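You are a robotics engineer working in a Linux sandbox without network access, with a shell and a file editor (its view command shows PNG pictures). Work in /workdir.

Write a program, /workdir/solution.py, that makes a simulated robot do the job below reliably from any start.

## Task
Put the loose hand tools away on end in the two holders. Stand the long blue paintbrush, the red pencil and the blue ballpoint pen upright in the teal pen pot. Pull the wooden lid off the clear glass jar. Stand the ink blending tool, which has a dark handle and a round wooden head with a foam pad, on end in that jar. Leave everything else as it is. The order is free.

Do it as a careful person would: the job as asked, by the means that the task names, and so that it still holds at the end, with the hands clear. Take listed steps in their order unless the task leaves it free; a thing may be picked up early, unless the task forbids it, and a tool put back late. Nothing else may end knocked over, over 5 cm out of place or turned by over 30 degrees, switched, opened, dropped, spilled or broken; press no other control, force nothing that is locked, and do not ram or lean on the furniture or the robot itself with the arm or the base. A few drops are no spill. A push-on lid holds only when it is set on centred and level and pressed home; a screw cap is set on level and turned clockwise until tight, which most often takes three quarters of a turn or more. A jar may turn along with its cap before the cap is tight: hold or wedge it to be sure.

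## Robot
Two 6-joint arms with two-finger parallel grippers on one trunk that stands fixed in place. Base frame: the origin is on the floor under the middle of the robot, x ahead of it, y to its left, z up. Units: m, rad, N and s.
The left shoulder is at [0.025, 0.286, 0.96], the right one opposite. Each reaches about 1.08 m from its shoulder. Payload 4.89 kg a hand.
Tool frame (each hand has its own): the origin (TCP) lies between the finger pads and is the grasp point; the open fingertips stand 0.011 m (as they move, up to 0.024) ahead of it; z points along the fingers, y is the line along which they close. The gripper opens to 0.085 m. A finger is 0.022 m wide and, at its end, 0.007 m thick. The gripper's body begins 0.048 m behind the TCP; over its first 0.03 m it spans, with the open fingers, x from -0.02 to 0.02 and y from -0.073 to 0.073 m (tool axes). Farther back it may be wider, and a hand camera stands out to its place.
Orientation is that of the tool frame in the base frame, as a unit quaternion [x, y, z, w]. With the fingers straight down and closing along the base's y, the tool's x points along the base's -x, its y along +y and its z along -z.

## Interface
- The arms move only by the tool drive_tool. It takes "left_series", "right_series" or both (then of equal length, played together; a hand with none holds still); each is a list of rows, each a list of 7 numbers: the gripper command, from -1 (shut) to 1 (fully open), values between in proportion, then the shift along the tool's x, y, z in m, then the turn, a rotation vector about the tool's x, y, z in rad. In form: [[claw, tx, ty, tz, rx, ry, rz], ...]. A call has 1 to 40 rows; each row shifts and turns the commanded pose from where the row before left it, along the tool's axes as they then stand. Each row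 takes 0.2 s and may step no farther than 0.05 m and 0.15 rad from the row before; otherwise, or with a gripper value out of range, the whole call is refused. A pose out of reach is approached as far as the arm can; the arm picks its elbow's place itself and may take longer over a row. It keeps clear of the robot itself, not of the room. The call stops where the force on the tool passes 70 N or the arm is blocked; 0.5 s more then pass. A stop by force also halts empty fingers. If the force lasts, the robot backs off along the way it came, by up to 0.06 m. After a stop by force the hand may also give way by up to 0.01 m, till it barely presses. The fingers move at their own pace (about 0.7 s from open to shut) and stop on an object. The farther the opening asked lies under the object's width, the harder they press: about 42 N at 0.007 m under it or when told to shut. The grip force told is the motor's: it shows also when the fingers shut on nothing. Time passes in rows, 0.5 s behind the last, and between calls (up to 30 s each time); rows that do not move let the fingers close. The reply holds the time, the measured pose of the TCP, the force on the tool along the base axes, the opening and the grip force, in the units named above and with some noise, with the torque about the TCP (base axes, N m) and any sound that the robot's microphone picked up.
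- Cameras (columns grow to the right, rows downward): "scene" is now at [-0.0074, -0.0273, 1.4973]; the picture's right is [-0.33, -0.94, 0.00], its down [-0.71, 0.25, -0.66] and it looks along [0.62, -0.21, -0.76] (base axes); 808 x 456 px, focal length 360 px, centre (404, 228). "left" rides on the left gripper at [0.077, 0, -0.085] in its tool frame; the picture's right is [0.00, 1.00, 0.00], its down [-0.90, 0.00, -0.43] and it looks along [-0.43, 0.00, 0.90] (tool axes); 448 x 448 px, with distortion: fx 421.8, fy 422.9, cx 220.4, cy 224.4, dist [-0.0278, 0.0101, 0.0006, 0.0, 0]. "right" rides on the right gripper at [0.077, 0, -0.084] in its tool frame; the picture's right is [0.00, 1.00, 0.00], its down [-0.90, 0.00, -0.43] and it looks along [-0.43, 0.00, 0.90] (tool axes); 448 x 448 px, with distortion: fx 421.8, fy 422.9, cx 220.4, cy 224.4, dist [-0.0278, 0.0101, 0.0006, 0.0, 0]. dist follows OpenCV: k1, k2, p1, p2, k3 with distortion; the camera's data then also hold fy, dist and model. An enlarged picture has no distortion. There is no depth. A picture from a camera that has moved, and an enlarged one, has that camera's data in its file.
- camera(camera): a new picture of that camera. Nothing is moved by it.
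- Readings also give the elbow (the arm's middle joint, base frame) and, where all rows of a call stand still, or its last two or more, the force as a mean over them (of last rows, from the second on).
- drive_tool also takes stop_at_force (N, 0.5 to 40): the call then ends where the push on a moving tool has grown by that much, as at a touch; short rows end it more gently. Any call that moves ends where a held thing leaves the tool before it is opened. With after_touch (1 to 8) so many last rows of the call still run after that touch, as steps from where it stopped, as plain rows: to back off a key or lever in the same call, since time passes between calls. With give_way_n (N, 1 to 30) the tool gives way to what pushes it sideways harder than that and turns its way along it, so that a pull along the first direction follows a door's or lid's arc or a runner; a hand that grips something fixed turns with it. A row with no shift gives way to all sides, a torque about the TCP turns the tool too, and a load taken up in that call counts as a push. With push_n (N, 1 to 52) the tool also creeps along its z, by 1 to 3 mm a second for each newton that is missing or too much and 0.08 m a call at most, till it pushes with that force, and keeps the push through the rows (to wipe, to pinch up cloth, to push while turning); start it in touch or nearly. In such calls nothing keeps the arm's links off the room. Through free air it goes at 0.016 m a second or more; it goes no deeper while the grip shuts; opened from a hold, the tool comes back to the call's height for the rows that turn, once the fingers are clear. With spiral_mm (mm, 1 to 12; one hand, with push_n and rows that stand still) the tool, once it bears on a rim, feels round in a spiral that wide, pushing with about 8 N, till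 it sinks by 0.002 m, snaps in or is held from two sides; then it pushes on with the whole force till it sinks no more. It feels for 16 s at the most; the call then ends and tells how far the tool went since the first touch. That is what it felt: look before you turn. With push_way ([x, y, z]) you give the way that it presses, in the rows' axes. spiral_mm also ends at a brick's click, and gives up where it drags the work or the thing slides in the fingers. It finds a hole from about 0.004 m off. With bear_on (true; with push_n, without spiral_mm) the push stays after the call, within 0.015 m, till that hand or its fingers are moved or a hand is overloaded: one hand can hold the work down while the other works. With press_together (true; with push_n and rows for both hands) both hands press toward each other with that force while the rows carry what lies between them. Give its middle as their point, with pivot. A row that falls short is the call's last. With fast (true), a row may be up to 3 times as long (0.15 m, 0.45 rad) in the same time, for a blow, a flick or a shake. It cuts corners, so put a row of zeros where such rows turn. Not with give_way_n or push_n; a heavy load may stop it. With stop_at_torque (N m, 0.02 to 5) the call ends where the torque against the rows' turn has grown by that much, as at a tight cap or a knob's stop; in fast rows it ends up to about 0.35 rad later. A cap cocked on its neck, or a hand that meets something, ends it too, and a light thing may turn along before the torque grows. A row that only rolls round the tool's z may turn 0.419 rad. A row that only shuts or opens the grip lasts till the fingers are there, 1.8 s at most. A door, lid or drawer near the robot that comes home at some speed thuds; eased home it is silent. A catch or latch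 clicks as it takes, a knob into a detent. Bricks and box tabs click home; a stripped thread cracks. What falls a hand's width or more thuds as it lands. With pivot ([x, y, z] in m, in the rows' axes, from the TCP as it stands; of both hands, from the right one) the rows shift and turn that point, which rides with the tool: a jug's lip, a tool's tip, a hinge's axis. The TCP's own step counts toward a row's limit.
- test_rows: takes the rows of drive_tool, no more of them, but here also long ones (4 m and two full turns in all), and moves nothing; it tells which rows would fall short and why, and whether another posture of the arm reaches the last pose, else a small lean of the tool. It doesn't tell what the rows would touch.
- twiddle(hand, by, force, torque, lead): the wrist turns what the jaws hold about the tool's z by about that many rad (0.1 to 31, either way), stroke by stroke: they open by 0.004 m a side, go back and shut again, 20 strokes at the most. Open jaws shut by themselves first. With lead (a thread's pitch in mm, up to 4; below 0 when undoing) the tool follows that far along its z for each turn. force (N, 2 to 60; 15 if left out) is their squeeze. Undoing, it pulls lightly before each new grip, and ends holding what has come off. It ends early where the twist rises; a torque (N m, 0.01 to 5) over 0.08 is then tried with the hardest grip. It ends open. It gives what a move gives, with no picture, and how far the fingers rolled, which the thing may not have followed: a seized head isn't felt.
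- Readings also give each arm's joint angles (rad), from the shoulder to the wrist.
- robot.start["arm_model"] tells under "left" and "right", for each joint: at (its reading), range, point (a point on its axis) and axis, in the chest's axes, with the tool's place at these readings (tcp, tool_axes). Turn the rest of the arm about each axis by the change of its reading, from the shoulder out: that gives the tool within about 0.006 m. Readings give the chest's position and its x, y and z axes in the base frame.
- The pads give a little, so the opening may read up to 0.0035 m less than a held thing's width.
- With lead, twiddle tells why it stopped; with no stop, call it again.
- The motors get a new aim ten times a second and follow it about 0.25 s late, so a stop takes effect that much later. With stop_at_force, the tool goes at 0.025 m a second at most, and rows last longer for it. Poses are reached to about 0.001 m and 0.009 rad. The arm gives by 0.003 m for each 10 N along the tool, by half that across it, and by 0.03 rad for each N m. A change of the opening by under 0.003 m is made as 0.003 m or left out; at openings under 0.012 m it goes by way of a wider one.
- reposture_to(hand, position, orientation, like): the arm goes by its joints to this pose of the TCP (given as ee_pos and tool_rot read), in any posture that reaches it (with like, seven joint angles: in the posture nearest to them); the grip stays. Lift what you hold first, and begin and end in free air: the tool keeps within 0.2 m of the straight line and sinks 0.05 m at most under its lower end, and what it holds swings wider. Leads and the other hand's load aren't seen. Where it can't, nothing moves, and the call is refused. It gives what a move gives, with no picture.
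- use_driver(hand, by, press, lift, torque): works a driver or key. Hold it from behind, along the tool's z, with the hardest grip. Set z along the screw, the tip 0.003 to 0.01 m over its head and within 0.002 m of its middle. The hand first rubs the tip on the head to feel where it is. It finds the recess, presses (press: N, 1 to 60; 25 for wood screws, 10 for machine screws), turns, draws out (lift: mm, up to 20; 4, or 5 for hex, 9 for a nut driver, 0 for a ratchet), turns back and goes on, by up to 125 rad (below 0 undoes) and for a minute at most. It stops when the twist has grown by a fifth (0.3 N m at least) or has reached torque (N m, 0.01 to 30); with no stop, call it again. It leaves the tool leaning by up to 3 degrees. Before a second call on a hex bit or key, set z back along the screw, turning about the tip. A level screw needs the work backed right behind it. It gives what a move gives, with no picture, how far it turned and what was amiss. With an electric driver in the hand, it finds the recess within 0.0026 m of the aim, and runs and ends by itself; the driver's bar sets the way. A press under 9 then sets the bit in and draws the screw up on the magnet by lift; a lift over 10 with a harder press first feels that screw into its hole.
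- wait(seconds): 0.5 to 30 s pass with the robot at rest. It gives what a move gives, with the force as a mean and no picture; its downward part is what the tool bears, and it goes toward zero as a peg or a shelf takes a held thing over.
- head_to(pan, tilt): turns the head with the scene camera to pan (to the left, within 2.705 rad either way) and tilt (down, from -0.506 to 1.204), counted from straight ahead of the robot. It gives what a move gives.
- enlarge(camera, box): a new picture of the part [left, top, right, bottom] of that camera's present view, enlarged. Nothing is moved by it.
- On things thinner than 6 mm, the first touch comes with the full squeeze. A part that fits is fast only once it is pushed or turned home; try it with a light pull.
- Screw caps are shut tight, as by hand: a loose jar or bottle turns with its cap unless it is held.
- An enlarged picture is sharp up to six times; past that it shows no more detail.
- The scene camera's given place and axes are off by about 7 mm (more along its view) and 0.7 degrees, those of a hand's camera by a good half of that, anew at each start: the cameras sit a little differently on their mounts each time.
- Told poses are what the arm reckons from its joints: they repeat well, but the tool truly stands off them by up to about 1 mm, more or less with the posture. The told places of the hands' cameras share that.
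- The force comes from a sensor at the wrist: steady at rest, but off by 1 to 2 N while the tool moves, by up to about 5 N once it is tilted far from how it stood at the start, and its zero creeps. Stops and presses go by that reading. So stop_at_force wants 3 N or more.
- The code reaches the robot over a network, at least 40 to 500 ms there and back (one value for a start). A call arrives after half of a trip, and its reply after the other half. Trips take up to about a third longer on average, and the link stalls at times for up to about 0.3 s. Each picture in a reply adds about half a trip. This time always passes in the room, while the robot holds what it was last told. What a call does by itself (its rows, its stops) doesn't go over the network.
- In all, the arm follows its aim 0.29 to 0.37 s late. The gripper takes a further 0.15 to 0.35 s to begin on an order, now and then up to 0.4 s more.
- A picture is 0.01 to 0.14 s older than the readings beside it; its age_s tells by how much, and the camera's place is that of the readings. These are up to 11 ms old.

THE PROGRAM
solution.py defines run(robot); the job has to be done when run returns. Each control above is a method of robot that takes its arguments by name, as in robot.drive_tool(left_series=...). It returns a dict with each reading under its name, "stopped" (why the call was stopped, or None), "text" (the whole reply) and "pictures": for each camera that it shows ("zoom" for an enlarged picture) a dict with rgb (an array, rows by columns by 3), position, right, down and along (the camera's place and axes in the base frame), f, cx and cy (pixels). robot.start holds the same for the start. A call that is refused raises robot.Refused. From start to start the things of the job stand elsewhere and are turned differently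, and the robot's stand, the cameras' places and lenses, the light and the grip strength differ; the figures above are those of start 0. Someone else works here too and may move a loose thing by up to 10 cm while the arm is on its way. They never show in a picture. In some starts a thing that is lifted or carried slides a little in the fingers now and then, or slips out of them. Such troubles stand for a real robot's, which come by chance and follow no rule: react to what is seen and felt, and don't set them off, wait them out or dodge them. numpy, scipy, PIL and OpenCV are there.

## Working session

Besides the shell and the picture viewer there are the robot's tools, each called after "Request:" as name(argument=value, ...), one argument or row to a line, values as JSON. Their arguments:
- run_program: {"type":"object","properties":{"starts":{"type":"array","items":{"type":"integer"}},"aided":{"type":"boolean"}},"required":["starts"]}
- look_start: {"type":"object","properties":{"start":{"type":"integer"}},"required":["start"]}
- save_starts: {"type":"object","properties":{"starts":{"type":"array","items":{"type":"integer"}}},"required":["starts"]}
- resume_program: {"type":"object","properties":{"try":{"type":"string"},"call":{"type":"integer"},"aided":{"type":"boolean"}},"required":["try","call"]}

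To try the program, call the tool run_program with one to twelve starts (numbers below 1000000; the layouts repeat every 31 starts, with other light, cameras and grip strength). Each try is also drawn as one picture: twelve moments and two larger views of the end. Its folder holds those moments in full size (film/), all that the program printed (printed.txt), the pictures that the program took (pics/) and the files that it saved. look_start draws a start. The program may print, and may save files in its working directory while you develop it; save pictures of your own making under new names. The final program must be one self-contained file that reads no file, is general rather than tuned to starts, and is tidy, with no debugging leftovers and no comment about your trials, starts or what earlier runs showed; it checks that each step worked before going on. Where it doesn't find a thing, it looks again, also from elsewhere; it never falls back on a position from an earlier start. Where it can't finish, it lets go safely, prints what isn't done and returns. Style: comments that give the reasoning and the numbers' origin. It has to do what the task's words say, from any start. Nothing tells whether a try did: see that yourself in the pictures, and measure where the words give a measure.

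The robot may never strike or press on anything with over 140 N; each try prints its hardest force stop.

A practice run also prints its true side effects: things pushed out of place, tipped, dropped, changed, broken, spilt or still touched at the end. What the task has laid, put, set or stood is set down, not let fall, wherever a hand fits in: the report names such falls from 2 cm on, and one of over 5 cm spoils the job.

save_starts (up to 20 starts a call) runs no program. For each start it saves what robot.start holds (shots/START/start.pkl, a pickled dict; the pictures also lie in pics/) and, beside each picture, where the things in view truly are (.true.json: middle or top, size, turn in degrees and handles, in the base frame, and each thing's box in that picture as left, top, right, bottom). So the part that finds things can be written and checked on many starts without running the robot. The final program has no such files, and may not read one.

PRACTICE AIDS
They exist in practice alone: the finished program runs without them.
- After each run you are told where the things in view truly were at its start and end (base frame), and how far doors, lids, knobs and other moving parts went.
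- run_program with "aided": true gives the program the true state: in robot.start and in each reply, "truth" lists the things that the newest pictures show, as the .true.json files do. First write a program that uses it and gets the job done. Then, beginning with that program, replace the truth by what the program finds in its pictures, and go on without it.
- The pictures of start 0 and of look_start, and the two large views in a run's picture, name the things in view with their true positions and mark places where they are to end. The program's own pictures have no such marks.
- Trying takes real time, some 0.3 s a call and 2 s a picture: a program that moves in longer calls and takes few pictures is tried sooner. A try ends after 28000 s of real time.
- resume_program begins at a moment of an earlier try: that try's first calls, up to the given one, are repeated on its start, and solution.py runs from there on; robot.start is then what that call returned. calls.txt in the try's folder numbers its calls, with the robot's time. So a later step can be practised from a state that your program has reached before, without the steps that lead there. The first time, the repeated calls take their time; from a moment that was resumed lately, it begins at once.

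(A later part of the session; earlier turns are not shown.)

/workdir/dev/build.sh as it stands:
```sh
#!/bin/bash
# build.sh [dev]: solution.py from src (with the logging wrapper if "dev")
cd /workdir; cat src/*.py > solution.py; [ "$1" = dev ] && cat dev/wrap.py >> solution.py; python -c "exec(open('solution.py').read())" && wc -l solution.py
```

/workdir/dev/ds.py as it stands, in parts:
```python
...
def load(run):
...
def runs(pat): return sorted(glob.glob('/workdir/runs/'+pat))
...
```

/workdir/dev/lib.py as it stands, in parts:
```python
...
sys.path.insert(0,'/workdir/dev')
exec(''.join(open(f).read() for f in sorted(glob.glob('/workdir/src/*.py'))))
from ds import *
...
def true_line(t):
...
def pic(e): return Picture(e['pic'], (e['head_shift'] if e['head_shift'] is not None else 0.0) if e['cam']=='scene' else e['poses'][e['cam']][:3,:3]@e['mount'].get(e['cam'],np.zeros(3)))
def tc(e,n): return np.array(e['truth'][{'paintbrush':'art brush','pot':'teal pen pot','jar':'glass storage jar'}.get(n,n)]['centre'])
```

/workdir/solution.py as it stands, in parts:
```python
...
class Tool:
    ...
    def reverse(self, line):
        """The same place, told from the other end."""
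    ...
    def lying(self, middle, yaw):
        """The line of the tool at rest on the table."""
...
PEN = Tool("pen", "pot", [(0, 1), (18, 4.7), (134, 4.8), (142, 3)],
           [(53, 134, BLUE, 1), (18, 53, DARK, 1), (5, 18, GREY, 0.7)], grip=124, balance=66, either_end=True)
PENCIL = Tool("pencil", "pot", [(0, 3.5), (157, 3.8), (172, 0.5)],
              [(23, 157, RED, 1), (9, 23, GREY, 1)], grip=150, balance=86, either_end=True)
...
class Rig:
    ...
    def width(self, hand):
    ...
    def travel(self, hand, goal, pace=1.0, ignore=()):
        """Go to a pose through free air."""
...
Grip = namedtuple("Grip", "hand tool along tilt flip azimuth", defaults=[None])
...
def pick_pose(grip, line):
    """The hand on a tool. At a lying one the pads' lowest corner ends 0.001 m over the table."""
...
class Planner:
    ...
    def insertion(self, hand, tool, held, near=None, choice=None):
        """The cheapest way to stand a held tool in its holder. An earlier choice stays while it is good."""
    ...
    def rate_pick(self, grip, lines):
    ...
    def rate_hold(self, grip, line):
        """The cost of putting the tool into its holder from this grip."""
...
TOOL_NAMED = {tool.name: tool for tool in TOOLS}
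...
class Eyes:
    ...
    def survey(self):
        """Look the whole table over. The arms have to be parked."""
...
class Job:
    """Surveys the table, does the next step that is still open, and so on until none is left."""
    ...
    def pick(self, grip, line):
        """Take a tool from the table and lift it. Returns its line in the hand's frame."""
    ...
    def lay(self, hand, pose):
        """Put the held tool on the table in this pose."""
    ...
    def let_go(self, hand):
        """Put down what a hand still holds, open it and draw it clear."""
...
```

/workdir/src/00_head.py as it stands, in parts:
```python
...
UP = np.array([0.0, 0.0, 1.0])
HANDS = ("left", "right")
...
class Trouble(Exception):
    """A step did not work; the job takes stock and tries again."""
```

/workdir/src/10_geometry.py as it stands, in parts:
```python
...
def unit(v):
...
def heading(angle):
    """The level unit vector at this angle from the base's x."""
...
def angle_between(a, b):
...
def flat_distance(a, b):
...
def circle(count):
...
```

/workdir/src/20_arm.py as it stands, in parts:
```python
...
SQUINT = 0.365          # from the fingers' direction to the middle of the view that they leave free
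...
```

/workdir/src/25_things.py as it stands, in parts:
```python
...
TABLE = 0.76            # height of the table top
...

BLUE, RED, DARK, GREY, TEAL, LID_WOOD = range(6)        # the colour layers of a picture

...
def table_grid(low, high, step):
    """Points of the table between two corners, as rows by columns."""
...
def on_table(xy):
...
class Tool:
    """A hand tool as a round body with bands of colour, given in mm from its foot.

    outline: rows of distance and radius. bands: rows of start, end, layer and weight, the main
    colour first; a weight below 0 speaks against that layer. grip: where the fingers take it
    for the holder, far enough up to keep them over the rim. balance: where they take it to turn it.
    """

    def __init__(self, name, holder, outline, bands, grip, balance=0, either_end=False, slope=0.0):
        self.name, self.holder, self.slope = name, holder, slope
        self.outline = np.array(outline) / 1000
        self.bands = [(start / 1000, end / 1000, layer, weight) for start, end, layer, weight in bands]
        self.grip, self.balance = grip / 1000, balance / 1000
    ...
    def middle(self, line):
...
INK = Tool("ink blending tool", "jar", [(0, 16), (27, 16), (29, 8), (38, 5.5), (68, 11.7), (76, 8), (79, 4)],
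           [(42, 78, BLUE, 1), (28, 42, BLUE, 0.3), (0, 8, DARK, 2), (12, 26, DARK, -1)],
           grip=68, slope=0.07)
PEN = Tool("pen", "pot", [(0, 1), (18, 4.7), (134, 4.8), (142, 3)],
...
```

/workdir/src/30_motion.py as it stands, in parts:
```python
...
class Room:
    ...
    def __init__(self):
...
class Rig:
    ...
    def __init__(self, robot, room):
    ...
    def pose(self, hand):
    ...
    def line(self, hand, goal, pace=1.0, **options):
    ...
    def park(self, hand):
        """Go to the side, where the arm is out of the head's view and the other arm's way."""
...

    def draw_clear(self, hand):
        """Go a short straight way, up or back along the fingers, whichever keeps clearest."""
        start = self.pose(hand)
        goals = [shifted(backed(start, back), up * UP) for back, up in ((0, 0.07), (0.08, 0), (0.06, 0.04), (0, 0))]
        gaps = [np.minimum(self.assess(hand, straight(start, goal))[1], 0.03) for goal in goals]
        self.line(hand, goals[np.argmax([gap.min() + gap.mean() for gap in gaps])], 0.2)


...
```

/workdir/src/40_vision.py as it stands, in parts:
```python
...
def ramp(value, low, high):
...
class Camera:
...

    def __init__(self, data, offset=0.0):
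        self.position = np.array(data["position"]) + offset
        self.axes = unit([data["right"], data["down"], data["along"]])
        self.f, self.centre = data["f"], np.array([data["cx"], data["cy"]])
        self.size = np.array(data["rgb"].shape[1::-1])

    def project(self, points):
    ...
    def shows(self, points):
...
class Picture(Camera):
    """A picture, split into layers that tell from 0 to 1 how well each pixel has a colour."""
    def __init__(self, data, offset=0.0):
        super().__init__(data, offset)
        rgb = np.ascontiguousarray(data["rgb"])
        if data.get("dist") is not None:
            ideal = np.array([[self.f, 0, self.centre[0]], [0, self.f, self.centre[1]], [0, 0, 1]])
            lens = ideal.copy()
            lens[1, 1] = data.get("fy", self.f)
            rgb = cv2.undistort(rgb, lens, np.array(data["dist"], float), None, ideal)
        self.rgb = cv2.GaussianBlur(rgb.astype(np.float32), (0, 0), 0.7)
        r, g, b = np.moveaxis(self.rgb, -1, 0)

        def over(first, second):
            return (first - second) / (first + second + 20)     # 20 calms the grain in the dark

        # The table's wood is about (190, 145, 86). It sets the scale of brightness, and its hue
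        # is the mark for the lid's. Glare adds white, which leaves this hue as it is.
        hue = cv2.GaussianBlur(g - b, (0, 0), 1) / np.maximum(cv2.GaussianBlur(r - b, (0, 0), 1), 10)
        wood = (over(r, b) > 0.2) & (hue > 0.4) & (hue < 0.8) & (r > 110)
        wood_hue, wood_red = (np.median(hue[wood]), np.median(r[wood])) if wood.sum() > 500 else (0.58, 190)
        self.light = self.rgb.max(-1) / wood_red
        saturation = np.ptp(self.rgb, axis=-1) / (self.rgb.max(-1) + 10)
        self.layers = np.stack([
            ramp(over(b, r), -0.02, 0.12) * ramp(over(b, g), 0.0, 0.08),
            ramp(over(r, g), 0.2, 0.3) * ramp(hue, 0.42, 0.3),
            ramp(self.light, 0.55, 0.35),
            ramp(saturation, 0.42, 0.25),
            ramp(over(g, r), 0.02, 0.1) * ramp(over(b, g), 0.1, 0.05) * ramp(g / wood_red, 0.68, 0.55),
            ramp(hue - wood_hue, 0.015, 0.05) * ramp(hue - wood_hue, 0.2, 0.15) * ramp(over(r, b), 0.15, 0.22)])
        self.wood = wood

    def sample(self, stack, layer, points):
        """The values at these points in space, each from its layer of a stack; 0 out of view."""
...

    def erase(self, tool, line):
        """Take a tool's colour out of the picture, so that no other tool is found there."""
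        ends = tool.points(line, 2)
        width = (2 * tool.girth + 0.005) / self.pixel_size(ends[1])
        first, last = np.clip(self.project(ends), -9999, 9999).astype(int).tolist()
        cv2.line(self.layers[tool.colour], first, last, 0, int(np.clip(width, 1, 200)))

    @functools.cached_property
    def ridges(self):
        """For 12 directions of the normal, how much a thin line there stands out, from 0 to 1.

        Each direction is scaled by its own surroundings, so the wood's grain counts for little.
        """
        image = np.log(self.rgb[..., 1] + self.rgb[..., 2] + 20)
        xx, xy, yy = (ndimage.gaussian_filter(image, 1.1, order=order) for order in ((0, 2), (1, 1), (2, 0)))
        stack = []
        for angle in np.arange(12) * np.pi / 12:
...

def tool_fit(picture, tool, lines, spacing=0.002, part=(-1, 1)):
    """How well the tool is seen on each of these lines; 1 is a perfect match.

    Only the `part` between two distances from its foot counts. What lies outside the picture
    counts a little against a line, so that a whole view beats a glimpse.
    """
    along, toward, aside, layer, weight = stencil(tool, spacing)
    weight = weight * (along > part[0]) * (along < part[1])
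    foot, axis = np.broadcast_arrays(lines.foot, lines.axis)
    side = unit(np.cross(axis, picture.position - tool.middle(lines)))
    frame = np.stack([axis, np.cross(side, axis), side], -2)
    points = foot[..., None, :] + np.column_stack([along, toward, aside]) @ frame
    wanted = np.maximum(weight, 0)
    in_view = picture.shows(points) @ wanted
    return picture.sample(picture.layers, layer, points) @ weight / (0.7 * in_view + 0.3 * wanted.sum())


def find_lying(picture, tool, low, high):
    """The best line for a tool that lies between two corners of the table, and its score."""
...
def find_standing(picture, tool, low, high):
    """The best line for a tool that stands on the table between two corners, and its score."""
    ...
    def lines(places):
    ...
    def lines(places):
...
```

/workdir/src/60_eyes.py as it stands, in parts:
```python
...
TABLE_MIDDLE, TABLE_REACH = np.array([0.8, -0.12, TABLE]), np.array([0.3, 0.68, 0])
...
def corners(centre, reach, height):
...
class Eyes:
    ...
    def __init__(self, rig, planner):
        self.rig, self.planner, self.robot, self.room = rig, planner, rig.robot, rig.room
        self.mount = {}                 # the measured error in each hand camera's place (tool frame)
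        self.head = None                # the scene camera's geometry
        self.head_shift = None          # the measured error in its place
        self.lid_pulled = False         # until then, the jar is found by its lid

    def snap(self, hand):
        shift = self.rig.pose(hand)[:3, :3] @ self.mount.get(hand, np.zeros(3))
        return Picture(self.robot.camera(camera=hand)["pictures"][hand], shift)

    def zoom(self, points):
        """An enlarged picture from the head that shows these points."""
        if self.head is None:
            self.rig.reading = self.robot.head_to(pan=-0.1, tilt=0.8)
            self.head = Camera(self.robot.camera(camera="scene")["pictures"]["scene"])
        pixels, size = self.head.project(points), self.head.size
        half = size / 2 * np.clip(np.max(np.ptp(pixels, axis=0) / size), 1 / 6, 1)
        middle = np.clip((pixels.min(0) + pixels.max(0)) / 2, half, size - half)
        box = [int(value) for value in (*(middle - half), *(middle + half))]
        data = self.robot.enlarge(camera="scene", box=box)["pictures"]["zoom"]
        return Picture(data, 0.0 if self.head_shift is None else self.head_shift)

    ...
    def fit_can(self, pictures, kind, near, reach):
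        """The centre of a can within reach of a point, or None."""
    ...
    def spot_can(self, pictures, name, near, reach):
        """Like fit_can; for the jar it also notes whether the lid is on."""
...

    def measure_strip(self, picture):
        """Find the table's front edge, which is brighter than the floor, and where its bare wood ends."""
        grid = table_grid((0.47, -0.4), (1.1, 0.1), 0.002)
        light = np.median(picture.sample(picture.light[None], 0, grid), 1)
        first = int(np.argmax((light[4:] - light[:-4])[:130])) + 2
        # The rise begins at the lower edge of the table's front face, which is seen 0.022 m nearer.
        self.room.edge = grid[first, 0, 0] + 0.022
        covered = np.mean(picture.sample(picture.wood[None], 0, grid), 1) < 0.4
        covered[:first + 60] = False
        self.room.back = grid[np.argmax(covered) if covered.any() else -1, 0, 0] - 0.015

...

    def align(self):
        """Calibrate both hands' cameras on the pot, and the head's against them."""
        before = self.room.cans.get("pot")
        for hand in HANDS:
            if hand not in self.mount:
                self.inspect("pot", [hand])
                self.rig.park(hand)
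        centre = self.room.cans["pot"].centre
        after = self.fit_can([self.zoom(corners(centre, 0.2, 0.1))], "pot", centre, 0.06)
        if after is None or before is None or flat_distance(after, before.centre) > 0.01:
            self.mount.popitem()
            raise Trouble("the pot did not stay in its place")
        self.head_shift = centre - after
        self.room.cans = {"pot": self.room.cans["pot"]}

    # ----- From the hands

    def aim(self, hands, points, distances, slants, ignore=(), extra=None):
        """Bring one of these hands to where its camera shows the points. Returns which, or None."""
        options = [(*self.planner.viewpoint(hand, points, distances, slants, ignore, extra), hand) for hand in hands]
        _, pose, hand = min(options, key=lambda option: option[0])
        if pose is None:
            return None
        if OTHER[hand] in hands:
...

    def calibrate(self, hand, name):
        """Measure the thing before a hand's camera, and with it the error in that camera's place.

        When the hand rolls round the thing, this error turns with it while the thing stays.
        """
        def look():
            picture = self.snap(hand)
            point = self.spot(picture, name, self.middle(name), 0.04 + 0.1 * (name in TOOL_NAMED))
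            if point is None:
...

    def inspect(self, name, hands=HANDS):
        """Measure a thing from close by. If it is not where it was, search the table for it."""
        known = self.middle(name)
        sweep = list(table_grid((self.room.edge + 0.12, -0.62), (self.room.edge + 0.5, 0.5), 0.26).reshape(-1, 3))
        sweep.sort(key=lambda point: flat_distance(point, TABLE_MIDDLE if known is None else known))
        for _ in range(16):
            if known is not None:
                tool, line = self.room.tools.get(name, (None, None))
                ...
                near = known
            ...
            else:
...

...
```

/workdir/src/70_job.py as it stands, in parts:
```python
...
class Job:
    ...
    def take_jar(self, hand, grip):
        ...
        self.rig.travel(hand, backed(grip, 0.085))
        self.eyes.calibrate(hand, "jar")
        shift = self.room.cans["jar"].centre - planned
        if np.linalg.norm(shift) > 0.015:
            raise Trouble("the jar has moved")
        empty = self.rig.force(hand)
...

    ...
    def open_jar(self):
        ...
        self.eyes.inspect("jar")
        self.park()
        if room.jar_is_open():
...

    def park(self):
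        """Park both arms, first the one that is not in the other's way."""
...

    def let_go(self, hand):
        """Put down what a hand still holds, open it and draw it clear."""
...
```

View /workdir/view/a.png

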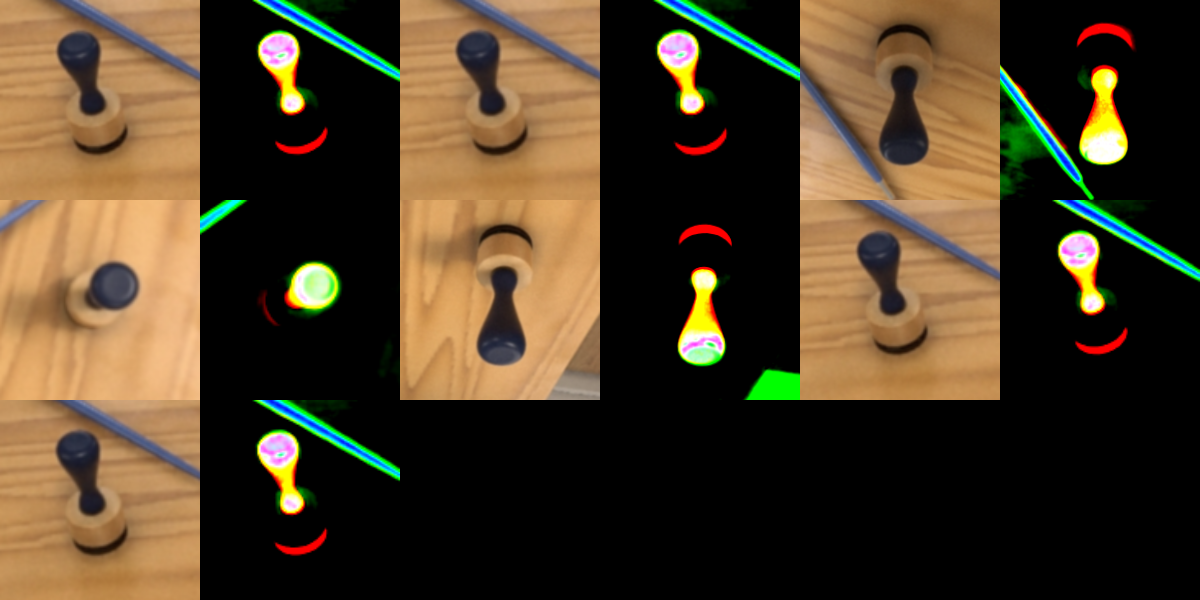

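```bash
cd /workdir && cat > dev/ed.py <<'EOF'
def sub(f,a,b):
    f='/workdir/src/'+f; s=open(f).read(); assert s.count(a)==1,(f,a,s.count(a)); open(f,'w').write(s.replace(a,b))
def between(f,a,b,new):
    """replace from marker a up to (not including) marker b"""
    f='/workdir/src/'+f; s=open(f).read(); assert s.count(a)==1,(f,a,s.count(a)); i=s.index(a); j=s.index(b,i+1) if b else len(s); open(f,'w').write(s[:i]+new+s[j:])
EOF
python - <<'EOF'
exec(open('/workdir/dev/ed.py').read())
sub('25_things.py','BLUE, RED, DARK, GREY, TEAL, LID_WOOD = range(6)        #','BLUE, RED, DARK, GREY, TEAL, LID_WOOD, NAVY = range(7)      #')
sub('25_things.py','''           [(42, 78, BLUE, 1), (28, 42, BLUE, 0.3), (0, 8, DARK, 2), (12, 26, DARK, -1)],
           grip=68, slope=0.07)''','''           [(42, 78, BLUE, 1)], grip=68, slope=0.07)''')
sub('25_things.py','''colour first; a weight below 0 speaks against that layer. grip:''','''colour first. grip:''')
f='40_vision.py'
between(f,'    def __init__(self, data, offset=0.0):\n        self.position','        self.f, self.centre','''    def __init__(self, data, shift=(0, 0, 0), turn=(0, 0, 0)):
        """`shift` and `turn` (base axes) correct the place and the axes that the picture tells."""
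        self.position = np.add(data["position"], shift)
        self.axes = Rotation.from_rotvec(turn).apply(unit([data["right"], data["down"], data["along"]]))
''')
sub(f,'''    def __init__(self, data, offset=0.0):
        super().__init__(data, offset)''','''    def __init__(self, data, shift=(0, 0, 0), turn=(0, 0, 0)):
        super().__init__(data, shift, turn)''')
between(f,'        self.layers = np.stack([','        self.wood = wood','''        blue = ramp(over(b, r), -0.02, 0.12) * ramp(over(b, g), 0.0, 0.08)
        dark = ramp(self.light, 0.55, 0.35)
        self.layers = np.stack([
            blue,
            ramp(over(r, g), 0.2, 0.3) * ramp(hue, 0.42, 0.3),
            dark,
            ramp(saturation, 0.42, 0.25),
            ramp(over(g, r), 0.02, 0.1) * ramp(over(b, g), 0.1, 0.05) * ramp(g / wood_red, 0.68, 0.55),
            ramp(hue - wood_hue, 0.015, 0.05) * ramp(hue - wood_hue, 0.2, 0.15) * ramp(over(r, b), 0.15, 0.22),
            np.maximum(blue, dark)])        # the ink tool's handle looks black where it mirrors the wood
''')
sub(f,'''        cv2.line(self.layers[tool.colour], first, last, 0, int(np.clip(width, 1, 200)))
''','''        for layer in (tool.colour, NAVY):
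            cv2.line(self.layers[layer], first, last, 0, int(np.clip(width, 1, 200)))
''')
between(f,'@functools.cache\ndef stencil','def tool_fit','''def rod_stencil(tool, spacing):
    """Each band of colour on the rod's near side and not beside it; the main colour nowhere else."""
    for along in np.arange(spacing / 2 - 0.012, tool.length + 0.012, spacing):
        radius = tool.radius(along)
        layer, weight = next((band[2:] for band in tool.bands if band[0] <= along < band[1]), (None, 0))
        if layer != tool.colour:
            yield along, radius, 0, 0, tool.colour, -1
        for side in (-1, 1) if weight else ():
            yield along, 0.87 * radius, 0.5 * side * radius, 0, layer, weight / 2
            yield along, 0, side * (radius + 0.0025), 0, layer, -weight / 2


def ink_stencil(tool):
    """The round bulb, the neck, and the dark edge of the foam under the light head, from any side."""
    bulb = tool.radius(tool.grip)
    for angle in circle(12):
        across, up = np.sin(angle), np.cos(angle)
        yield tool.grip, 0, (bulb - 0.002) * across, (bulb - 0.002) * up, NAVY, 0.6
        yield tool.grip, 0, bulb / 2 * across, bulb / 2 * up, BLUE, 0.3
        if up > -0.6:
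            yield tool.grip, 0, (bulb + 0.003) * across, (bulb + 0.003) * up, NAVY, -1
    for along, side in itertools.product(np.arange(0.036, 0.057, 0.004), (-1, 1)):
        yield along, 0, side * (tool.radius(along) - 0.002), 0, NAVY, 0.5
        yield along, 0, side * (tool.radius(along) + 0.003), 0, NAVY, -0.5
    for angle in np.linspace(-0.9, 0.9, 7):
        toward, aside = tool.girth * np.cos(angle), tool.girth * np.sin(angle)
        for along, weight in ((0.002, 0.7), (0.0045, 0.7), (0.013, -0.7), (0.02, -0.7)):
            yield along, toward, aside, 0, DARK, weight


@functools.cache
def stencil(tool, spacing):
    """Test points round a tool, each with the layer that it is read from and its weight.

    A point is given by its distances along the tool, out toward the camera, sideways, and square
    to the line of sight toward the tool's top.
    """
    rows = np.array(list(ink_stencil(tool) if tool is INK else rod_stencil(tool, spacing)))
    return rows[:, :4], rows[:, 4].astype(int), rows[:, 5]


''')
between(f,'    along, toward, aside, layer, weight = stencil(tool, spacing)','    wanted = np.maximum','''    places, layer, weight = stencil(tool, spacing)
    weight = weight * (places[:, 0] > part[0]) * (places[:, 0] < part[1])
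    foot, axis = np.broadcast_arrays(lines.foot, lines.axis)
    sight = unit(picture.position - tool.middle(lines))
    side = unit(np.cross(axis, sight))
    points = foot[..., None, :] + places @ np.stack([axis, np.cross(side, axis), side, np.cross(sight, side)], -2)
''')
s=open('/workdir/src/'+f).read().rstrip('\n')+'''


def grain(picture, grid, seen, fine):
    """The wood's grain on a grid of the table at even contrast, and where there is wood to be seen."""
    pixels = picture.project(grid).astype(np.float32)
    wood = cv2.erode(picture.wood.astype(np.float32), np.ones((7, 7)), borderValue=0)
    seen = seen * cv2.remap(wood, pixels, None, cv2.INTER_NEAREST)
    shade = cv2.remap(np.log(picture.rgb[..., 1:].sum(-1) + 10), pixels, None, cv2.INTER_LINEAR)

    def mean(image, blur):
        return cv2.GaussianBlur(image * seen, (0, 0), blur) / (cv2.GaussianBlur(seen, (0, 0), blur) + 1e-4)

    band = mean(shade, fine) - mean(shade, 4 * fine)
    return np.dstack([band / np.sqrt(mean(band ** 2, 12) + 1e-5), seen])


def find_mount(views, grid):
    """How a hand's camera sits: the shift and the turn (tool axes) that bring the table's grain
    into line in all views, and how well it then agrees, from 0 to 1.

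    Each view is a picture, the hand's rotation and a mask of the grid, whose step is 0.001 m.
    """
    told_error = np.array([[0.004], [0.007]])       # m and rad; the unknowns are in these units
    points = grid[::2, ::2]

    def laid_over(unknowns, grains):
        layers = []
        for (picture, rotation, _), image in zip(views, grains):
            shift, turn = (unknowns.reshape(2, 3) * told_error) @ rotation.T
            rays = (points - picture.position - shift) @ Rotation.from_rotvec(turn).as_matrix()
            told = picture.position + rays * (TABLE - picture.position[2]) / rays[..., 2:]
            cells = ((told - grid[0, 0]) / 0.001)[..., [1, 0]].astype(np.float32)
            layers.append(cv2.remap(image, cells, None, cv2.INTER_LINEAR))
        values, seen = np.moveaxis(layers, -1, 0)
        return values, seen > 0.99

    def agreement(unknowns, grains):
        values, seen = laid_over(unknowns, grains)
        values, pairs = values * seen, np.sum(seen.sum(0) ** 2) - seen.sum()
        return (np.sum(values.sum(0) ** 2) - np.sum(values ** 2)) / (pairs + 1000)

    def differences(unknowns, grains, seen):
        values = laid_over(unknowns, grains)[0]
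        # The unknowns themselves are added, to keep near 0 what the views leave open.
        return np.append((values - (values * seen).sum(0) / np.maximum(seen.sum(0), 1))[seen], 4 * unknowns)

    coarse, fine = ([grain(picture, grid, mask, blur) for picture, _, mask in views] for blur in (3, 1.2))
    starts = [np.array([x, y, 0, 0, 0, 0]) for x, y in itertools.product(np.linspace(-3, 3, 9), repeat=2)]
    unknowns = max(starts, key=lambda start: agreement(start, coarse))
    for grains in [coarse] * 5 + [fine] * 7:                    # steps of Gauss and Newton
        seen = laid_over(unknowns, grains)[1]
        slopes = [(differences(unknowns + step, grains, seen) - differences(unknowns - step, grains, seen)) / 0.1
                  for step in 0.05 * np.eye(6)]
        unknowns = unknowns - np.linalg.lstsq(np.transpose(slopes), differences(unknowns, grains, seen))[0]
    return unknowns.reshape(2, 3) * told_error, agreement(unknowns, fine)


'''
open('/workdir/src/'+f,'w').write(s)

f='60_eyes.py'
sub(f,'''        self.mount = {}                 # the measured error in each hand camera's place (tool frame)''','''        self.mount = {}                 # the measured shift and turn of each hand's camera (tool axes)''')
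sub(f,'''        shift = self.rig.pose(hand)[:3, :3] @ self.mount.get(hand, np.zeros(3))
        return Picture(self.robot.camera(camera=hand)["pictures"][hand], shift)''','''        shift, turn = self.mount.get(hand, np.zeros((2, 3))) @ self.rig.pose(hand)[:3, :3].T
        return Picture(self.robot.camera(camera=hand)["pictures"][hand], shift, turn)''')
sub(f,'return Picture(data, 0.0 if self.head_shift is None else self.head_shift)','return Picture(data) if self.head_shift is None else Picture(data, self.head_shift)')
between(f,'    def calibrate(self, hand, name):','    def inspect(self','''    def calibrate(self, hand):
        """Measure how a hand's camera sits, from six looks all round a bare part of the table."""
        spots = self.room.spots(0.02)
        cans = [can.centre for can in self.room.cans.values()]
        apart = np.min([flat_distance(spots, centre) for centre in cans] + [np.full(len(spots), 0.2)], 0)
        handy = np.array([self.room.edge + 0.14, 0.7 * self.rig.arms[hand].base[1]])
        spot = spots[np.argmax(2 * apart - flat_distance(spots, handy))]
        grid = table_grid((self.room.edge + 0.02, spot[1] - 0.22), (self.room.back, spot[1] + 0.22), 0.001)
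        views = []
        for index, azimuth in enumerate(circle(6) + 0.5):
            if self.aim([hand], corners(spot, 0.05, 0.02), [(0.27, 0.4)[index % 2]], (SQUINT, 0.6),
                        extra=lambda sights: -3 * unit(sights[:, :2]) @ heading(azimuth)[:2]):
                picture = self.snap(hand)
                # The jar and its lid have the wood's colour too, but do not lie in its plane.
                rays = (picture.position - grid) / (picture.position[2] - TABLE)
                clear = [flat_distance(grid + height * rays, centre) > 0.075
                         for centre in cans for height in (0, 0.055, 0.11)]
                views.append((picture, self.rig.pose(hand)[:3, :3], np.all(clear, 0).astype(np.float32)))
        mount, agreement = find_mount(views, grid) if len(views) > 2 else (None, 0)
        if agreement < 0.3:
            raise Trouble(f"the {hand} camera's views of the table do not agree")
        self.mount[hand] = mount

''')
sub(f,'''                if hand not in self.mount:
                    self.calibrate(hand, name)
                return
''','''                return
''')
between(f,'    def measure_strip','        covered = np.mean','''    def measure_strip(self, picture):
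        """Find the table's front edge, and where the bare wood behind it ends."""
        grid = table_grid((0.45, -0.4), (1.1, 0.1), 0.002)
        # Against the top, the floor is 0.35 as light and the table's front face 0.7.
        first = int(np.argmax(np.median(picture.sample(picture.light[None], 0, grid), 1) > 0.85))
        self.room.edge = grid[first, 0, 0]
''')
between(f,'    def align(self):','    # ----- From the hands','''    def align(self):
        """Calibrate both hands' cameras, and the head's against them by the place of the pot."""
        for hand in HANDS:
            if hand not in self.mount:
                self.calibrate(hand)
                self.rig.park(hand)
        before = self.room.cans.get("pot")
        self.inspect("pot")
        self.rig.park_both()
        centre = self.room.cans["pot"].centre
        after = self.fit_can([self.zoom(corners(centre, 0.2, 0.1))], "pot", centre, 0.06)
        if after is None or before is None or flat_distance(after, before.centre) > 0.01:
            raise Trouble("the pot did not stay in its place")
        self.head_shift = centre - after
        self.room.cans = {"pot": self.room.cans["pot"]}

''')
sub('30_motion.py','''    def draw_clear(self, hand):''','''    def park_both(self):
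        """The arm that is in the other's way goes first."""
        try:
            self.park("left")
        except Trouble:
            self.park("right")
            self.park("left")
        self.park("right")

    def draw_clear(self, hand):''')
f='70_job.py'
between(f,'    def park(self):','    def let_go','')
s=open('/workdir/src/'+f).read().replace('self.park()','self.rig.park_both()'); open('/workdir/src/'+f,'w').write(s)
sub(f,'''        self.eyes.calibrate(hand, "jar")
        shift = self.room.cans["jar"].centre - planned
        if np.linalg.norm(shift) > 0.015:
            raise Trouble("the jar has moved")''','''        seen = self.eyes.spot_can([self.eyes.snap(hand)], "jar", planned, 0.03)
        if seen is None or flat_distance(seen, planned) > 0.015:
            raise Trouble("the jar is not where it was")
        shift = seen - planned''')
EOF
sed -i 's/^def pic(e):.*/def pic(e):\n    if e["cam"]=="scene": return Picture(e["pic"]) if e["head_shift"] is None else Picture(e["pic"],e["head_shift"])\n    m=e["mount"].get(e["cam"],np.zeros((2,3))); m=m if m.ndim==2 else np.array([m,0*m])\n    return Picture(e["pic"],*(m@e["poses"][e["cam"]][:3,:3].T))/' dev/lib.py
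sed -i "s/^hook(Eyes, 'calibrate'.*/hook(G, 'find_mount', lambda r, t, v, g: say('  mount', (r[0].ravel() * 1000).round(1), 'agree %.2f' % r[1], len(v), '%.1fs' % t))/" dev/wrap.py
export OMP_NUM_THREADS=1 OPENBLAS_NUM_THREADS=1; python - <<'EOF'
exec(open('/workdir/dev/lib.py').read())
L=load(runs('010*')[0])
for i in (2,3,15,24,25,26,28,29,30,31,32,44,45):
    e=L[i]; p=pic(e); c=on_table(tc(e,'ink blending tool'))
    if not p.shows(c): continue
    l,s=find_standing(p,INK,c-0.05,c+0.05); l2,s2=find_lying(p,INK,c-0.1,c+0.1)
    print(i,e['cam'],e['truth']['ink blending tool']['tilt'],'up %.2f'%s,((l.foot-c)*1000).round(),'lying %.2f'%s2,((INK.middle(l2)-c)*1000).round(), 'slant %.2f'%angle_between(p.position-c,UP))
for r in runs('009*'):
    L=load(r); T=L[-1]['truth']; tl=true_line(T['ink blending tool']); c=INK.middle(tl); out=r[-3:]
    for e in L:
        if e['tag'] in('tile0','ink blending tool'):
            p=Picture(e['pic']); lo,hi=TABLE_MIDDLE-TABLE_REACH,TABLE_MIDDLE+TABLE_REACH
            l,s=find_lying(p,INK,lo,hi); l1,s1=find_standing(p,INK,lo,hi); p.erase(INK,l); l2,s2=find_lying(p,INK,lo,hi); l3,s3=find_standing(p,INK,lo,hi)
            out+=' | %.2f %s %.0fdeg up %.2f; others %.2f %.2f'%(s,((INK.middle(l)-c)*1000)[:2].round(),np.degrees(angle_between(l.axis,tl.axis)),s1,s2,s3)
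    print(out)
EOF
```

```text
3 scene 95 up 0.40 [-53. -23.   0.] lying 0.94 [-21.   0.  13.] slant 0.83
15 scene 95 up 0.41 [-21. -20.   0.] lying 0.94 [12.  4. 13.] slant 0.81
24 left 95 up 0.36 [ 25. -16.   0.] lying 0.97 [-1. -4. 13.] slant 0.21
25 left 95 up 0.34 [22.  7.  0.] lying 0.97 [ 1. -1. 13.] slant 0.12
26 left 95 up 0.44 [15.  1.  0.] lying 0.99 [-1.  2. 13.] slant 0.02
28 scene 0 up 0.98 [12.  8.  0.] lying 0.70 [40. 16. 13.] slant 0.72
29 scene 0 up 0.97 [13.  8.  0.] lying 0.71 [40. 16. 13.] slant 0.72
30 left 0 up 0.96 [-2.  1.  0.] lying 0.40 [-3. -1. 13.] slant 0.69
31 left 0 up 0.59 [ 1. -4.  0.] lying 0.33 [ 13. -35.  13.] slant 0.19
32 left 0 up 0.94 [-1. -2.  0.] lying 0.35 [110.  15.  13.] slant 0.74
44 scene 0 up 0.98 [12.  8.  0.] lying 0.71 [41. 16. 13.] slant 0.72
45 scene 0 up 0.97 [13.  8.  0.] lying 0.71 [40. 16. 13.] slant 0.72
101 | 0.92 [-6. -0.] 2deg up 0.44; others 0.31 0.44 | 0.99 [ 3. -1.] 0deg up 0.54; others 0.46 0.24
102 | 0.90 [21. 21.] 1deg up 0.42; others 0.38 0.42 | 0.99 [ 9. -1.] 1deg up 0.55; others 0.31 0.25
103 | 0.90 [8. 9.] 0deg up 0.41; others 0.39 0.33 | 0.99 [0. 0.] 1deg up 0.52; others 0.51 0.34
104 | 0.92 [15. 14.] 1deg up 0.48; others 0.40 0.48 | 0.99 [-2. -3.] 0deg up 0.49; others 0.73 0.33
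105 | 0.88 [7. 7.] 2deg up 0.43; others 0.39 0.41 | 0.99 [-1.  2.] 1deg up 0.59; others 0.32 0.32
106 | 0.89 [25. 28.] 1deg up 0.46; others 0.40 0.46 | 1.00 [3. 6.] 1deg up 0.51; others 0.54 0.33
107 | 0.89 [-8. -3.] 0deg up 0.52; others 0.41 0.52 | 0.99 [-2. -2.] 1deg up 0.52; others 0.44 0.26
108 | 0.92 [-3. -6.] 1deg up 0.40; others 0.37 0.40 | 0.99 [ 3. -1.] 1deg up 0.52; others 0.52 0.35
109 | 0.95 [13.  2.] 1deg up 0.72; others 0.42 0.72 | 0.99 [6. 1.] 0deg up 0.53; others 0.71 0.32
110 | 0.91 [11.  3.] 1deg up 0.44; others 0.41 0.44 | 0.99 [7. 3.] 0deg up 0.55; others 0.54 0.27
111 | 0.92 [-1.  0.] 0deg up 0.46; others 0.39 0.46 | 0.98 [2. 2.] 1deg up 0.51; others 0.75 0.29
112 | 0.91 [-4. -2.] 0deg up 0.41; others 0.64 0.39 | 0.99 [ 5. -1.] 0deg up 0.54; others 0.33 0.26
```

```bash
cd /workdir && cat > dev/x6.py <<'EOF'

def experiment(job, spy):
    rig, eyes, room, pl = job.rig, job.eyes, job.room, job.planner
    rig.park_both(); eyes.survey(); eyes.align(); eyes.survey()
    for n in ('jar', 'ink blending tool', 'pencil', 'pen'):
        eyes.inspect(n)
    rig.park_both()
    res = []
    for base, tilt in ((PEN, 0.7), (PENCIL, 0.5), (PEN.upside_down, 0.7), (PENCIL, 0.0), (PEN, 0.3), (PENCIL, 0.7), (PEN, 0.5), (PENCIL, 0.3)):
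        name = base.name; t = spy.T[name]
        main = TOOL_NAMED[name]
        line = main.lying(np.array(t['centre']), np.radians(t['yaw']) + np.pi * (name == 'pen'))
        room.tools[name] = main, line
        if base is not main: line = main.reverse(line)
        best = min(((pl.rate_pick(g, line) + pl.rate_hold(g, line), i, g) for i, g in enumerate(Grip(h, base, base.grip, tilt, f) for h in HANDS for f in (1, -1))))
        tag = '%s%s%.1f' % (name[:4], 'R' * (base is not main), tilt)
        if not np.isfinite(best[0]): res.append(tag + ':-'); continue
        g = best[2]; stage = 'pick'
        try:
            held = job.pick(g, line); w = rig.width(g.hand); stage = 'up'
            plan = pl.insertion(g.hand, base, held, rig.pose(g.hand))
            rig.travel(g.hand, plan.above, 0.5); stage = 'back'
            job.lay(g.hand, pick_pose(g, line))
            res.append(tag + ':ok%.0f' % (w * 1e4))
        except Trouble as e:
            res.append(tag + ':' + stage.upper() + (' LOST' if 'left the tool' in str(e) else ' ' + str(e)[:30]))
            job.let_go(g.hand)
        rig.park_both(); eyes.zoom(corners(TABLE_MIDDLE, 0.6, 0))
    print(' '.join(res)); print([l[10:] for l in OUT if 'mount' in l])
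Job.work = lambda job: experiment(job, SPY[0])
EOF
dev/build.sh dev; cat dev/x6.py >> solution.py
```

```text
2064 solution.py
```

Request:
run_program(
  starts=[0,113,114,115,116,117],
  aided=true,
)

```text
start 0: the program ran to its end; ended at 498 s after 184 calls; force stops 0; side effects: none; picture: runs/011_start0/film.png
truly, at the start (base frame, m): art brush middle [0.757, 0.169, 0.765], turned 50.0 degrees; teal pen pot middle [0.813, -0.047, 0.809], turned 179.0 degrees; pencil middle [0.659, -0.019, 0.764], turned 116.0 degrees; pen middle [0.683, -0.549, 0.765], turned -156.0 degrees; glass storage jar middle [0.718, -0.233, 0.807], turned -22.0 degrees; ink blending tool middle [0.744, 0.31, 0.775], turned -90.0 degrees; lid middle [0.718, -0.233, 0.857], turned -22.0 degrees
truly, at the end (base frame, m): art brush middle [0.757, 0.169, 0.765], turned 50.0 degrees; teal pen pot middle [0.813, -0.047, 0.809], turned 179.0 degrees; pencil middle [0.66, -0.017, 0.764], turned 117.0 degrees; pen middle [0.681, -0.547, 0.766], turned -153.0 degrees; glass storage jar middle [0.718, -0.233, 0.807], turned -22.0 degrees; ink blending tool middle [0.744, 0.31, 0.775], turned -90.0 degrees; lid middle [0.718, -0.233, 0.857], turned -22.0 degrees
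truly, parts that move: bottom page margin turns from -150 (shut) to 150 (open) degrees: 0 at the start, 0 to 0 on the way, 0 at the end; lower page margin turns from -150 (shut) to 150 (open) degrees: -0 at the start, -0 to -0 on the way, -0 at the end; embossing folder lid turns from 0 (shut) to 78 (open) degrees: -0 at the start, -0 to -0 on the way, -0 at the end; press bed slides from 0 (shut) to 165 (open) mm: 0 at the start, 0 to 0 on the way, 0 at the end; dotted tape end turns from -70 (shut) to 70 (open) degrees: -0 at the start, -0 to -0 on the way, -0 at the end
pen0.7:ok120 penc0.5:UP LOST penR0.7:ok87 penc0.0:ok72 pen0.3:ok120 penc0.7:ok72 pen0.5:ok99 penc0.3:PICK LOST
['  mount [ 0.2  1.7 -5.3 -0.2 -4.6 -0.8] agree 0.77 6 6.3s', '  mount [-0.3  2.3 -4.  -5.8 -2.8 -4.2] agree 0.82 6 6.6s']
calls 184 pics 41 real 687 cpu 60

start 113: the program ran to its end; ended at 509 s after 179 calls; force stops 0; side effects: none; picture: runs/011_start113/film.png
truly, at the start (base frame, m): art brush middle [0.762, 0.06, 0.765], turned 82.0 degrees; teal pen pot middle [0.801, -0.121, 0.809], turned 144.0 degrees; pencil middle [0.637, 0.037, 0.764], turned -29.0 degrees; pen middle [0.634, -0.452, 0.765], turned -101.0 degrees; glass storage jar middle [0.727, -0.453, 0.807], turned -156.0 degrees; ink blending tool middle [0.744, 0.26, 0.775], turned -90.0 degrees; lid middle [0.727, -0.453, 0.857], turned -156.0 degrees
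truly, at the end (base frame, m): art brush middle [0.762, 0.06, 0.765], turned 82.0 degrees; teal pen pot middle [0.812, -0.218, 0.809], turned 144.0 degrees; pencil middle [0.636, 0.035, 0.764], turned -28.0 degrees; pen middle [0.627, -0.452, 0.764], turned -102.0 degrees; glass storage jar middle [0.727, -0.453, 0.807], turned -156.0 degrees; ink blending tool middle [0.744, 0.26, 0.775], turned -90.0 degrees; lid middle [0.727, -0.453, 0.857], turned -156.0 degrees
truly, parts that move: embossing folder lid turns from 0 (shut) to 78 (open) degrees: -0 at the start, -0 to -0 on the way, -0 at the end; press bed slides from 0 (shut) to 165 (open) mm: 0 at the start, 0 to 0 on the way, 0 at the end; press crank turns from 0 (shut) to 360 (open) degrees: 0 at the start, 0 to 0 on the way, 0 at the end; bottom page margin turns from -150 (shut) to 150 (open) degrees: 0 at the start, 0 to 0 on the way, 0 at the end; lower page margin turns from -150 (shut) to 150 (open) degrees: -0 at the start, -0 to -0 on the way, -0 at the end; dotted tape end turns from -70 (shut) to 70 (open) degrees: -0 at the start, -0 to -0 on the way, -0 at the end
pen0.7:PICK no clear way for the right arm penc0.5:ok74 penR0.7:ok90 penc0.0:ok70 pen0.3:ok121 penc0.7:ok74 pen0.5:ok121 penc0.3:ok66
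['  mount [-3.5 -3.2 -4.1  2.7 -2.5  2.5] agree 0.82 6 6.7s', '  mount [-3.3 -4.3  5.   1.8 -8.2  2.1] agree 0.83 6 6.8s']
calls 179 pics 40 real 682 cpu 63

start 114: the program ran to its end; ended at 400 s after 138 calls; force stops 0; side effects: none; picture: runs/011_start114/film.png
truly, at the start (base frame, m): art brush middle [0.878, 0.114, 0.765], turned -89.0 degrees; teal pen pot middle [0.826, -0.061, 0.809], turned -173.0 degrees; pencil middle [0.784, 0.093, 0.764], turned -124.0 degrees; pen middle [0.865, -0.385, 0.765], turned 22.0 degrees; glass storage jar middle [0.814, -0.17, 0.807], turned -112.0 degrees; ink blending tool middle [0.844, 0.31, 0.775], turned -90.0 degrees
truly, at the end (base frame, m): art brush middle [0.878, 0.114, 0.765], turned -89.0 degrees; teal pen pot middle [0.826, -0.061, 0.809], turned -173.0 degrees; pencil middle [0.8, 0.092, 0.764], turned -112.0 degrees; pen middle [0.869, -0.385, 0.766], turned 24.0 degrees; glass storage jar middle [0.814, -0.17, 0.807], turned -112.0 degrees; ink blending tool middle [0.844, 0.31, 0.775], turned -90.0 degrees
truly, parts that move: bottom page margin turns from -150 (shut) to 150 (open) degrees: 0 at the start, 0 to 0 on the way, 0 at the end; lower page margin turns from -150 (shut) to 150 (open) degrees: -0 at the start, -0 to -0 on the way, -0 at the end; embossing folder lid turns from 0 (shut) to 78 (open) degrees: -0 at the start, -0 to -0 on the way, -0 at the end; press bed slides from 0 (shut) to 165 (open) mm: 0 at the start, 0 to 0 on the way, 0 at the end; press crank turns from 0 (shut) to 360 (open) degrees: 0 at the start, 0 to 0 on the way, 0 at the end; dotted tape end turns from -70 (shut) to 70 (open) degrees: -0 at the start, -0 to -0 on the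 way, -0 at the end
pen0.7:ok119 penc0.5:ok71 penR0.7:- penc0.0:UP LOST pen0.3:ok99 penc0.7:- pen0.5:ok99 penc0.3:-
['  mount [-1.3  4.2  2.   1.9  1.6 -2.7] agree 0.79 6 6.6s', '  mount [-2.2 -1.4  2.5 -1.5  0.6  0.8] agree 0.85 6 6.5s']
calls 138 pics 35 real 541 cpu 55

start 115: the program ran to its end; ended at 348 s after 131 calls; force stops 0; side effects: none; picture: runs/011_start115/film.png
truly, at the start (base frame, m): art brush middle [0.838, 0.201, 0.765], turned -7.0 degrees; teal pen pot middle [0.863, -0.15, 0.809], turned -146.0 degrees; pencil middle [0.673, -0.059, 0.764], turned -50.0 degrees; pen middle [0.668, -0.485, 0.765], turned -113.0 degrees; glass storage jar middle [0.689, -0.205, 0.807], turned -22.0 degrees; ink blending tool middle [0.794, 0.26, 0.775], turned -90.0 degrees; lid middle [0.689, -0.205, 0.857], turned -22.0 degrees
truly, at the end (base frame, m): art brush middle [0.838, 0.201, 0.765], turned -7.0 degrees; teal pen pot middle [0.863, -0.15, 0.809], turned -146.0 degrees; pencil middle [0.674, -0.059, 0.764], turned -50.0 degrees; pen middle [0.668, -0.483, 0.766], turned -110.0 degrees; glass storage jar middle [0.689, -0.205, 0.807], turned -22.0 degrees; ink blending tool middle [0.794, 0.26, 0.775], turned -90.0 degrees; lid middle [0.689, -0.205, 0.857], turned -22.0 degrees
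truly, parts that move: embossing folder lid turns from 0 (shut) to 78 (open) degrees: -0 at the start, -0 to -0 on the way, -0 at the end; press bed slides from 0 (shut) to 165 (open) mm: 0 at the start, 0 to 0 on the way, 0 at the end; press crank turns from 0 (shut) to 360 (open) degrees: 0 at the start, 0 to 0 on the way, 0 at the end; bottom page margin turns from -150 (shut) to 150 (open) degrees: 0 at the start, 0 to 0 on the way, 0 at the end; lower page margin turns from -150 (shut) to 150 (open) degrees: -0 at the start, -0 to -0 on the way, -0 at the end; dotted tape end turns from -70 (shut) to 70 (open) degrees: -0 at the start, -0 to -0 on the way, -0 at the end
pen0.7:ok115 penc0.5:- penR0.7:ok88 penc0.0:ok75 pen0.3:ok100 penc0.7:- pen0.5:PICK LOST penc0.3:-
['  mount [ 2.1  1.4 -5.2  3.  -6.  -3.4] agree 0.80 6 6.1s', '  mount [  1.    1.9   2.1 -10.1  -2.4  -0.5] agree 0.84 6 5.4s']
calls 131 pics 35 real 455 cpu 50

start 116: the program ran to its end; ended at 531 s after 185 calls; force stops 0; side effects: none; picture: runs/011_start116/film.png
truly, at the start (base frame, m): art brush middle [0.81, 0.2, 0.765], turned 0.0 degrees; teal pen pot middle [0.775, -0.087, 0.809], turned 17.0 degrees; pencil middle [0.65, 0.302, 0.764], turned -96.0 degrees; pen middle [0.634, -0.496, 0.765], turned -155.0 degrees; glass storage jar middle [0.683, -0.326, 0.807], turned 107.0 degrees; ink blending tool middle [0.744, 0.26, 0.775], turned -90.0 degrees; lid middle [0.683, -0.326, 0.857], turned 107.0 degrees; yellow letter n sticker middle [0.945, -0.427, 0.763], turned -176.0 degrees; black rubber mallet middle [0.935, -0.541, 0.775], turned -90.0 degrees
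truly, at the end (base frame, m): art brush middle [0.81, 0.2, 0.765], turned 0.0 degrees; teal pen pot middle [0.775, -0.087, 0.809], turned 17.0 degrees; pencil middle [0.65, 0.303, 0.764], turned -95.0 degrees; pen middle [0.632, -0.495, 0.766], turned -154.0 degrees; glass storage jar middle [0.683, -0.326, 0.807], turned 107.0 degrees; ink blending tool middle [0.744, 0.26, 0.775], turned -90.0 degrees; lid middle [0.683, -0.326, 0.857], turned 107.0 degrees
truly, parts that move: embossing folder lid turns from 0 (shut) to 78 (open) degrees: -0 at the start, -0 to -0 on the way, -0 at the end; press bed slides from 0 (shut) to 165 (open) mm: 0 at the start, 0 to 0 on the way, 0 at the end; press crank turns from 0 (shut) to 360 (open) degrees: 0 at the start, 0 to 0 on the way, 0 at the end; bottom page margin turns from -150 (shut) to 150 (open) degrees: 0 at the start, 0 to 0 on the way, 0 at the end; lower page margin turns from -150 (shut) to 150 (open) degrees: -0 at the start, -0 to -0 on the way, -0 at the end; dotted tape end turns from -70 (shut) to 70 (open) degrees: -0 at the start, -0 to -0 on the way, -0 at the end
pen0.7:ok120 penc0.5:ok75 penR0.7:ok88 penc0.0:ok73 pen0.3:ok99 penc0.7:PICK LOST pen0.5:ok99 penc0.3:ok68
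['  mount [ 1.6 -0.1 -4.5  4.4 -8.3 -5.3] agree 0.80 6 7.1s', '  mount [ 0.8 -2.2 -2.  -0.3  4.   0.6] agree 0.81 6 6.7s']
calls 185 pics 41 real 705 cpu 67

start 117: the program ran to its end; ended at 294 s after 98 calls; force stops 0; side effects: none; picture: runs/011_start117/film.png
truly, at the start (base frame, m): art brush middle [0.895, 0.114, 0.765], turned -95.0 degrees; teal pen pot middle [0.672, -0.017, 0.809], turned 20.0 degrees; pencil middle [0.701, 0.159, 0.764], turned -85.0 degrees; pen middle [0.762, -0.115, 0.765], turned 178.0 degrees; glass storage jar middle [0.868, -0.396, 0.807], turned -7.0 degrees; ink blending tool middle [0.794, 0.36, 0.775], turned -90.0 degrees
truly, at the end (base frame, m): art brush middle [0.895, 0.114, 0.765], turned -95.0 degrees; teal pen pot middle [0.672, -0.017, 0.809], turned 20.0 degrees; pencil middle [0.7, 0.159, 0.764], turned -84.0 degrees; pen middle [0.802, -0.069, 0.766], turned -175.0 degrees; glass storage jar middle [0.868, -0.396, 0.807], turned -7.0 degrees; ink blending tool middle [0.794, 0.36, 0.775], turned -90.0 degrees; lid middle [0.868, -0.396, 0.857], turned -7.0 degrees
truly, parts that move: bottom page margin turns from -150 (shut) to 150 (open) degrees: 0 at the start, 0 to 0 on the way, 0 at the end; lower page margin turns from -150 (shut) to 150 (open) degrees: -0 at the start, -0 to -0 on the way, -0 at the end; embossing folder lid turns from 0 (shut) to 78 (open) degrees: -0 at the start, -0 to -0 on the way, -0 at the end; press bed slides from 0 (shut) to 165 (open) mm: 0 at the start, 0 to 0 on the way, 0 at the end
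pen0.7:- penc0.5:- penR0.7:- penc0.0:ok73 pen0.3:BACK LOST penc0.7:- pen0.5:- penc0.3:ok77
['  mount [-0.4  4.   0.5 -0.4 -1.4 -0.6] agree 0.79 6 6.4s', '  mount [ 2.   3.5 -4.1 -1.8 -2.7  2.3] agree 0.84 6 4.7s']
calls 98 pics 31 real 393 cpu 48
```

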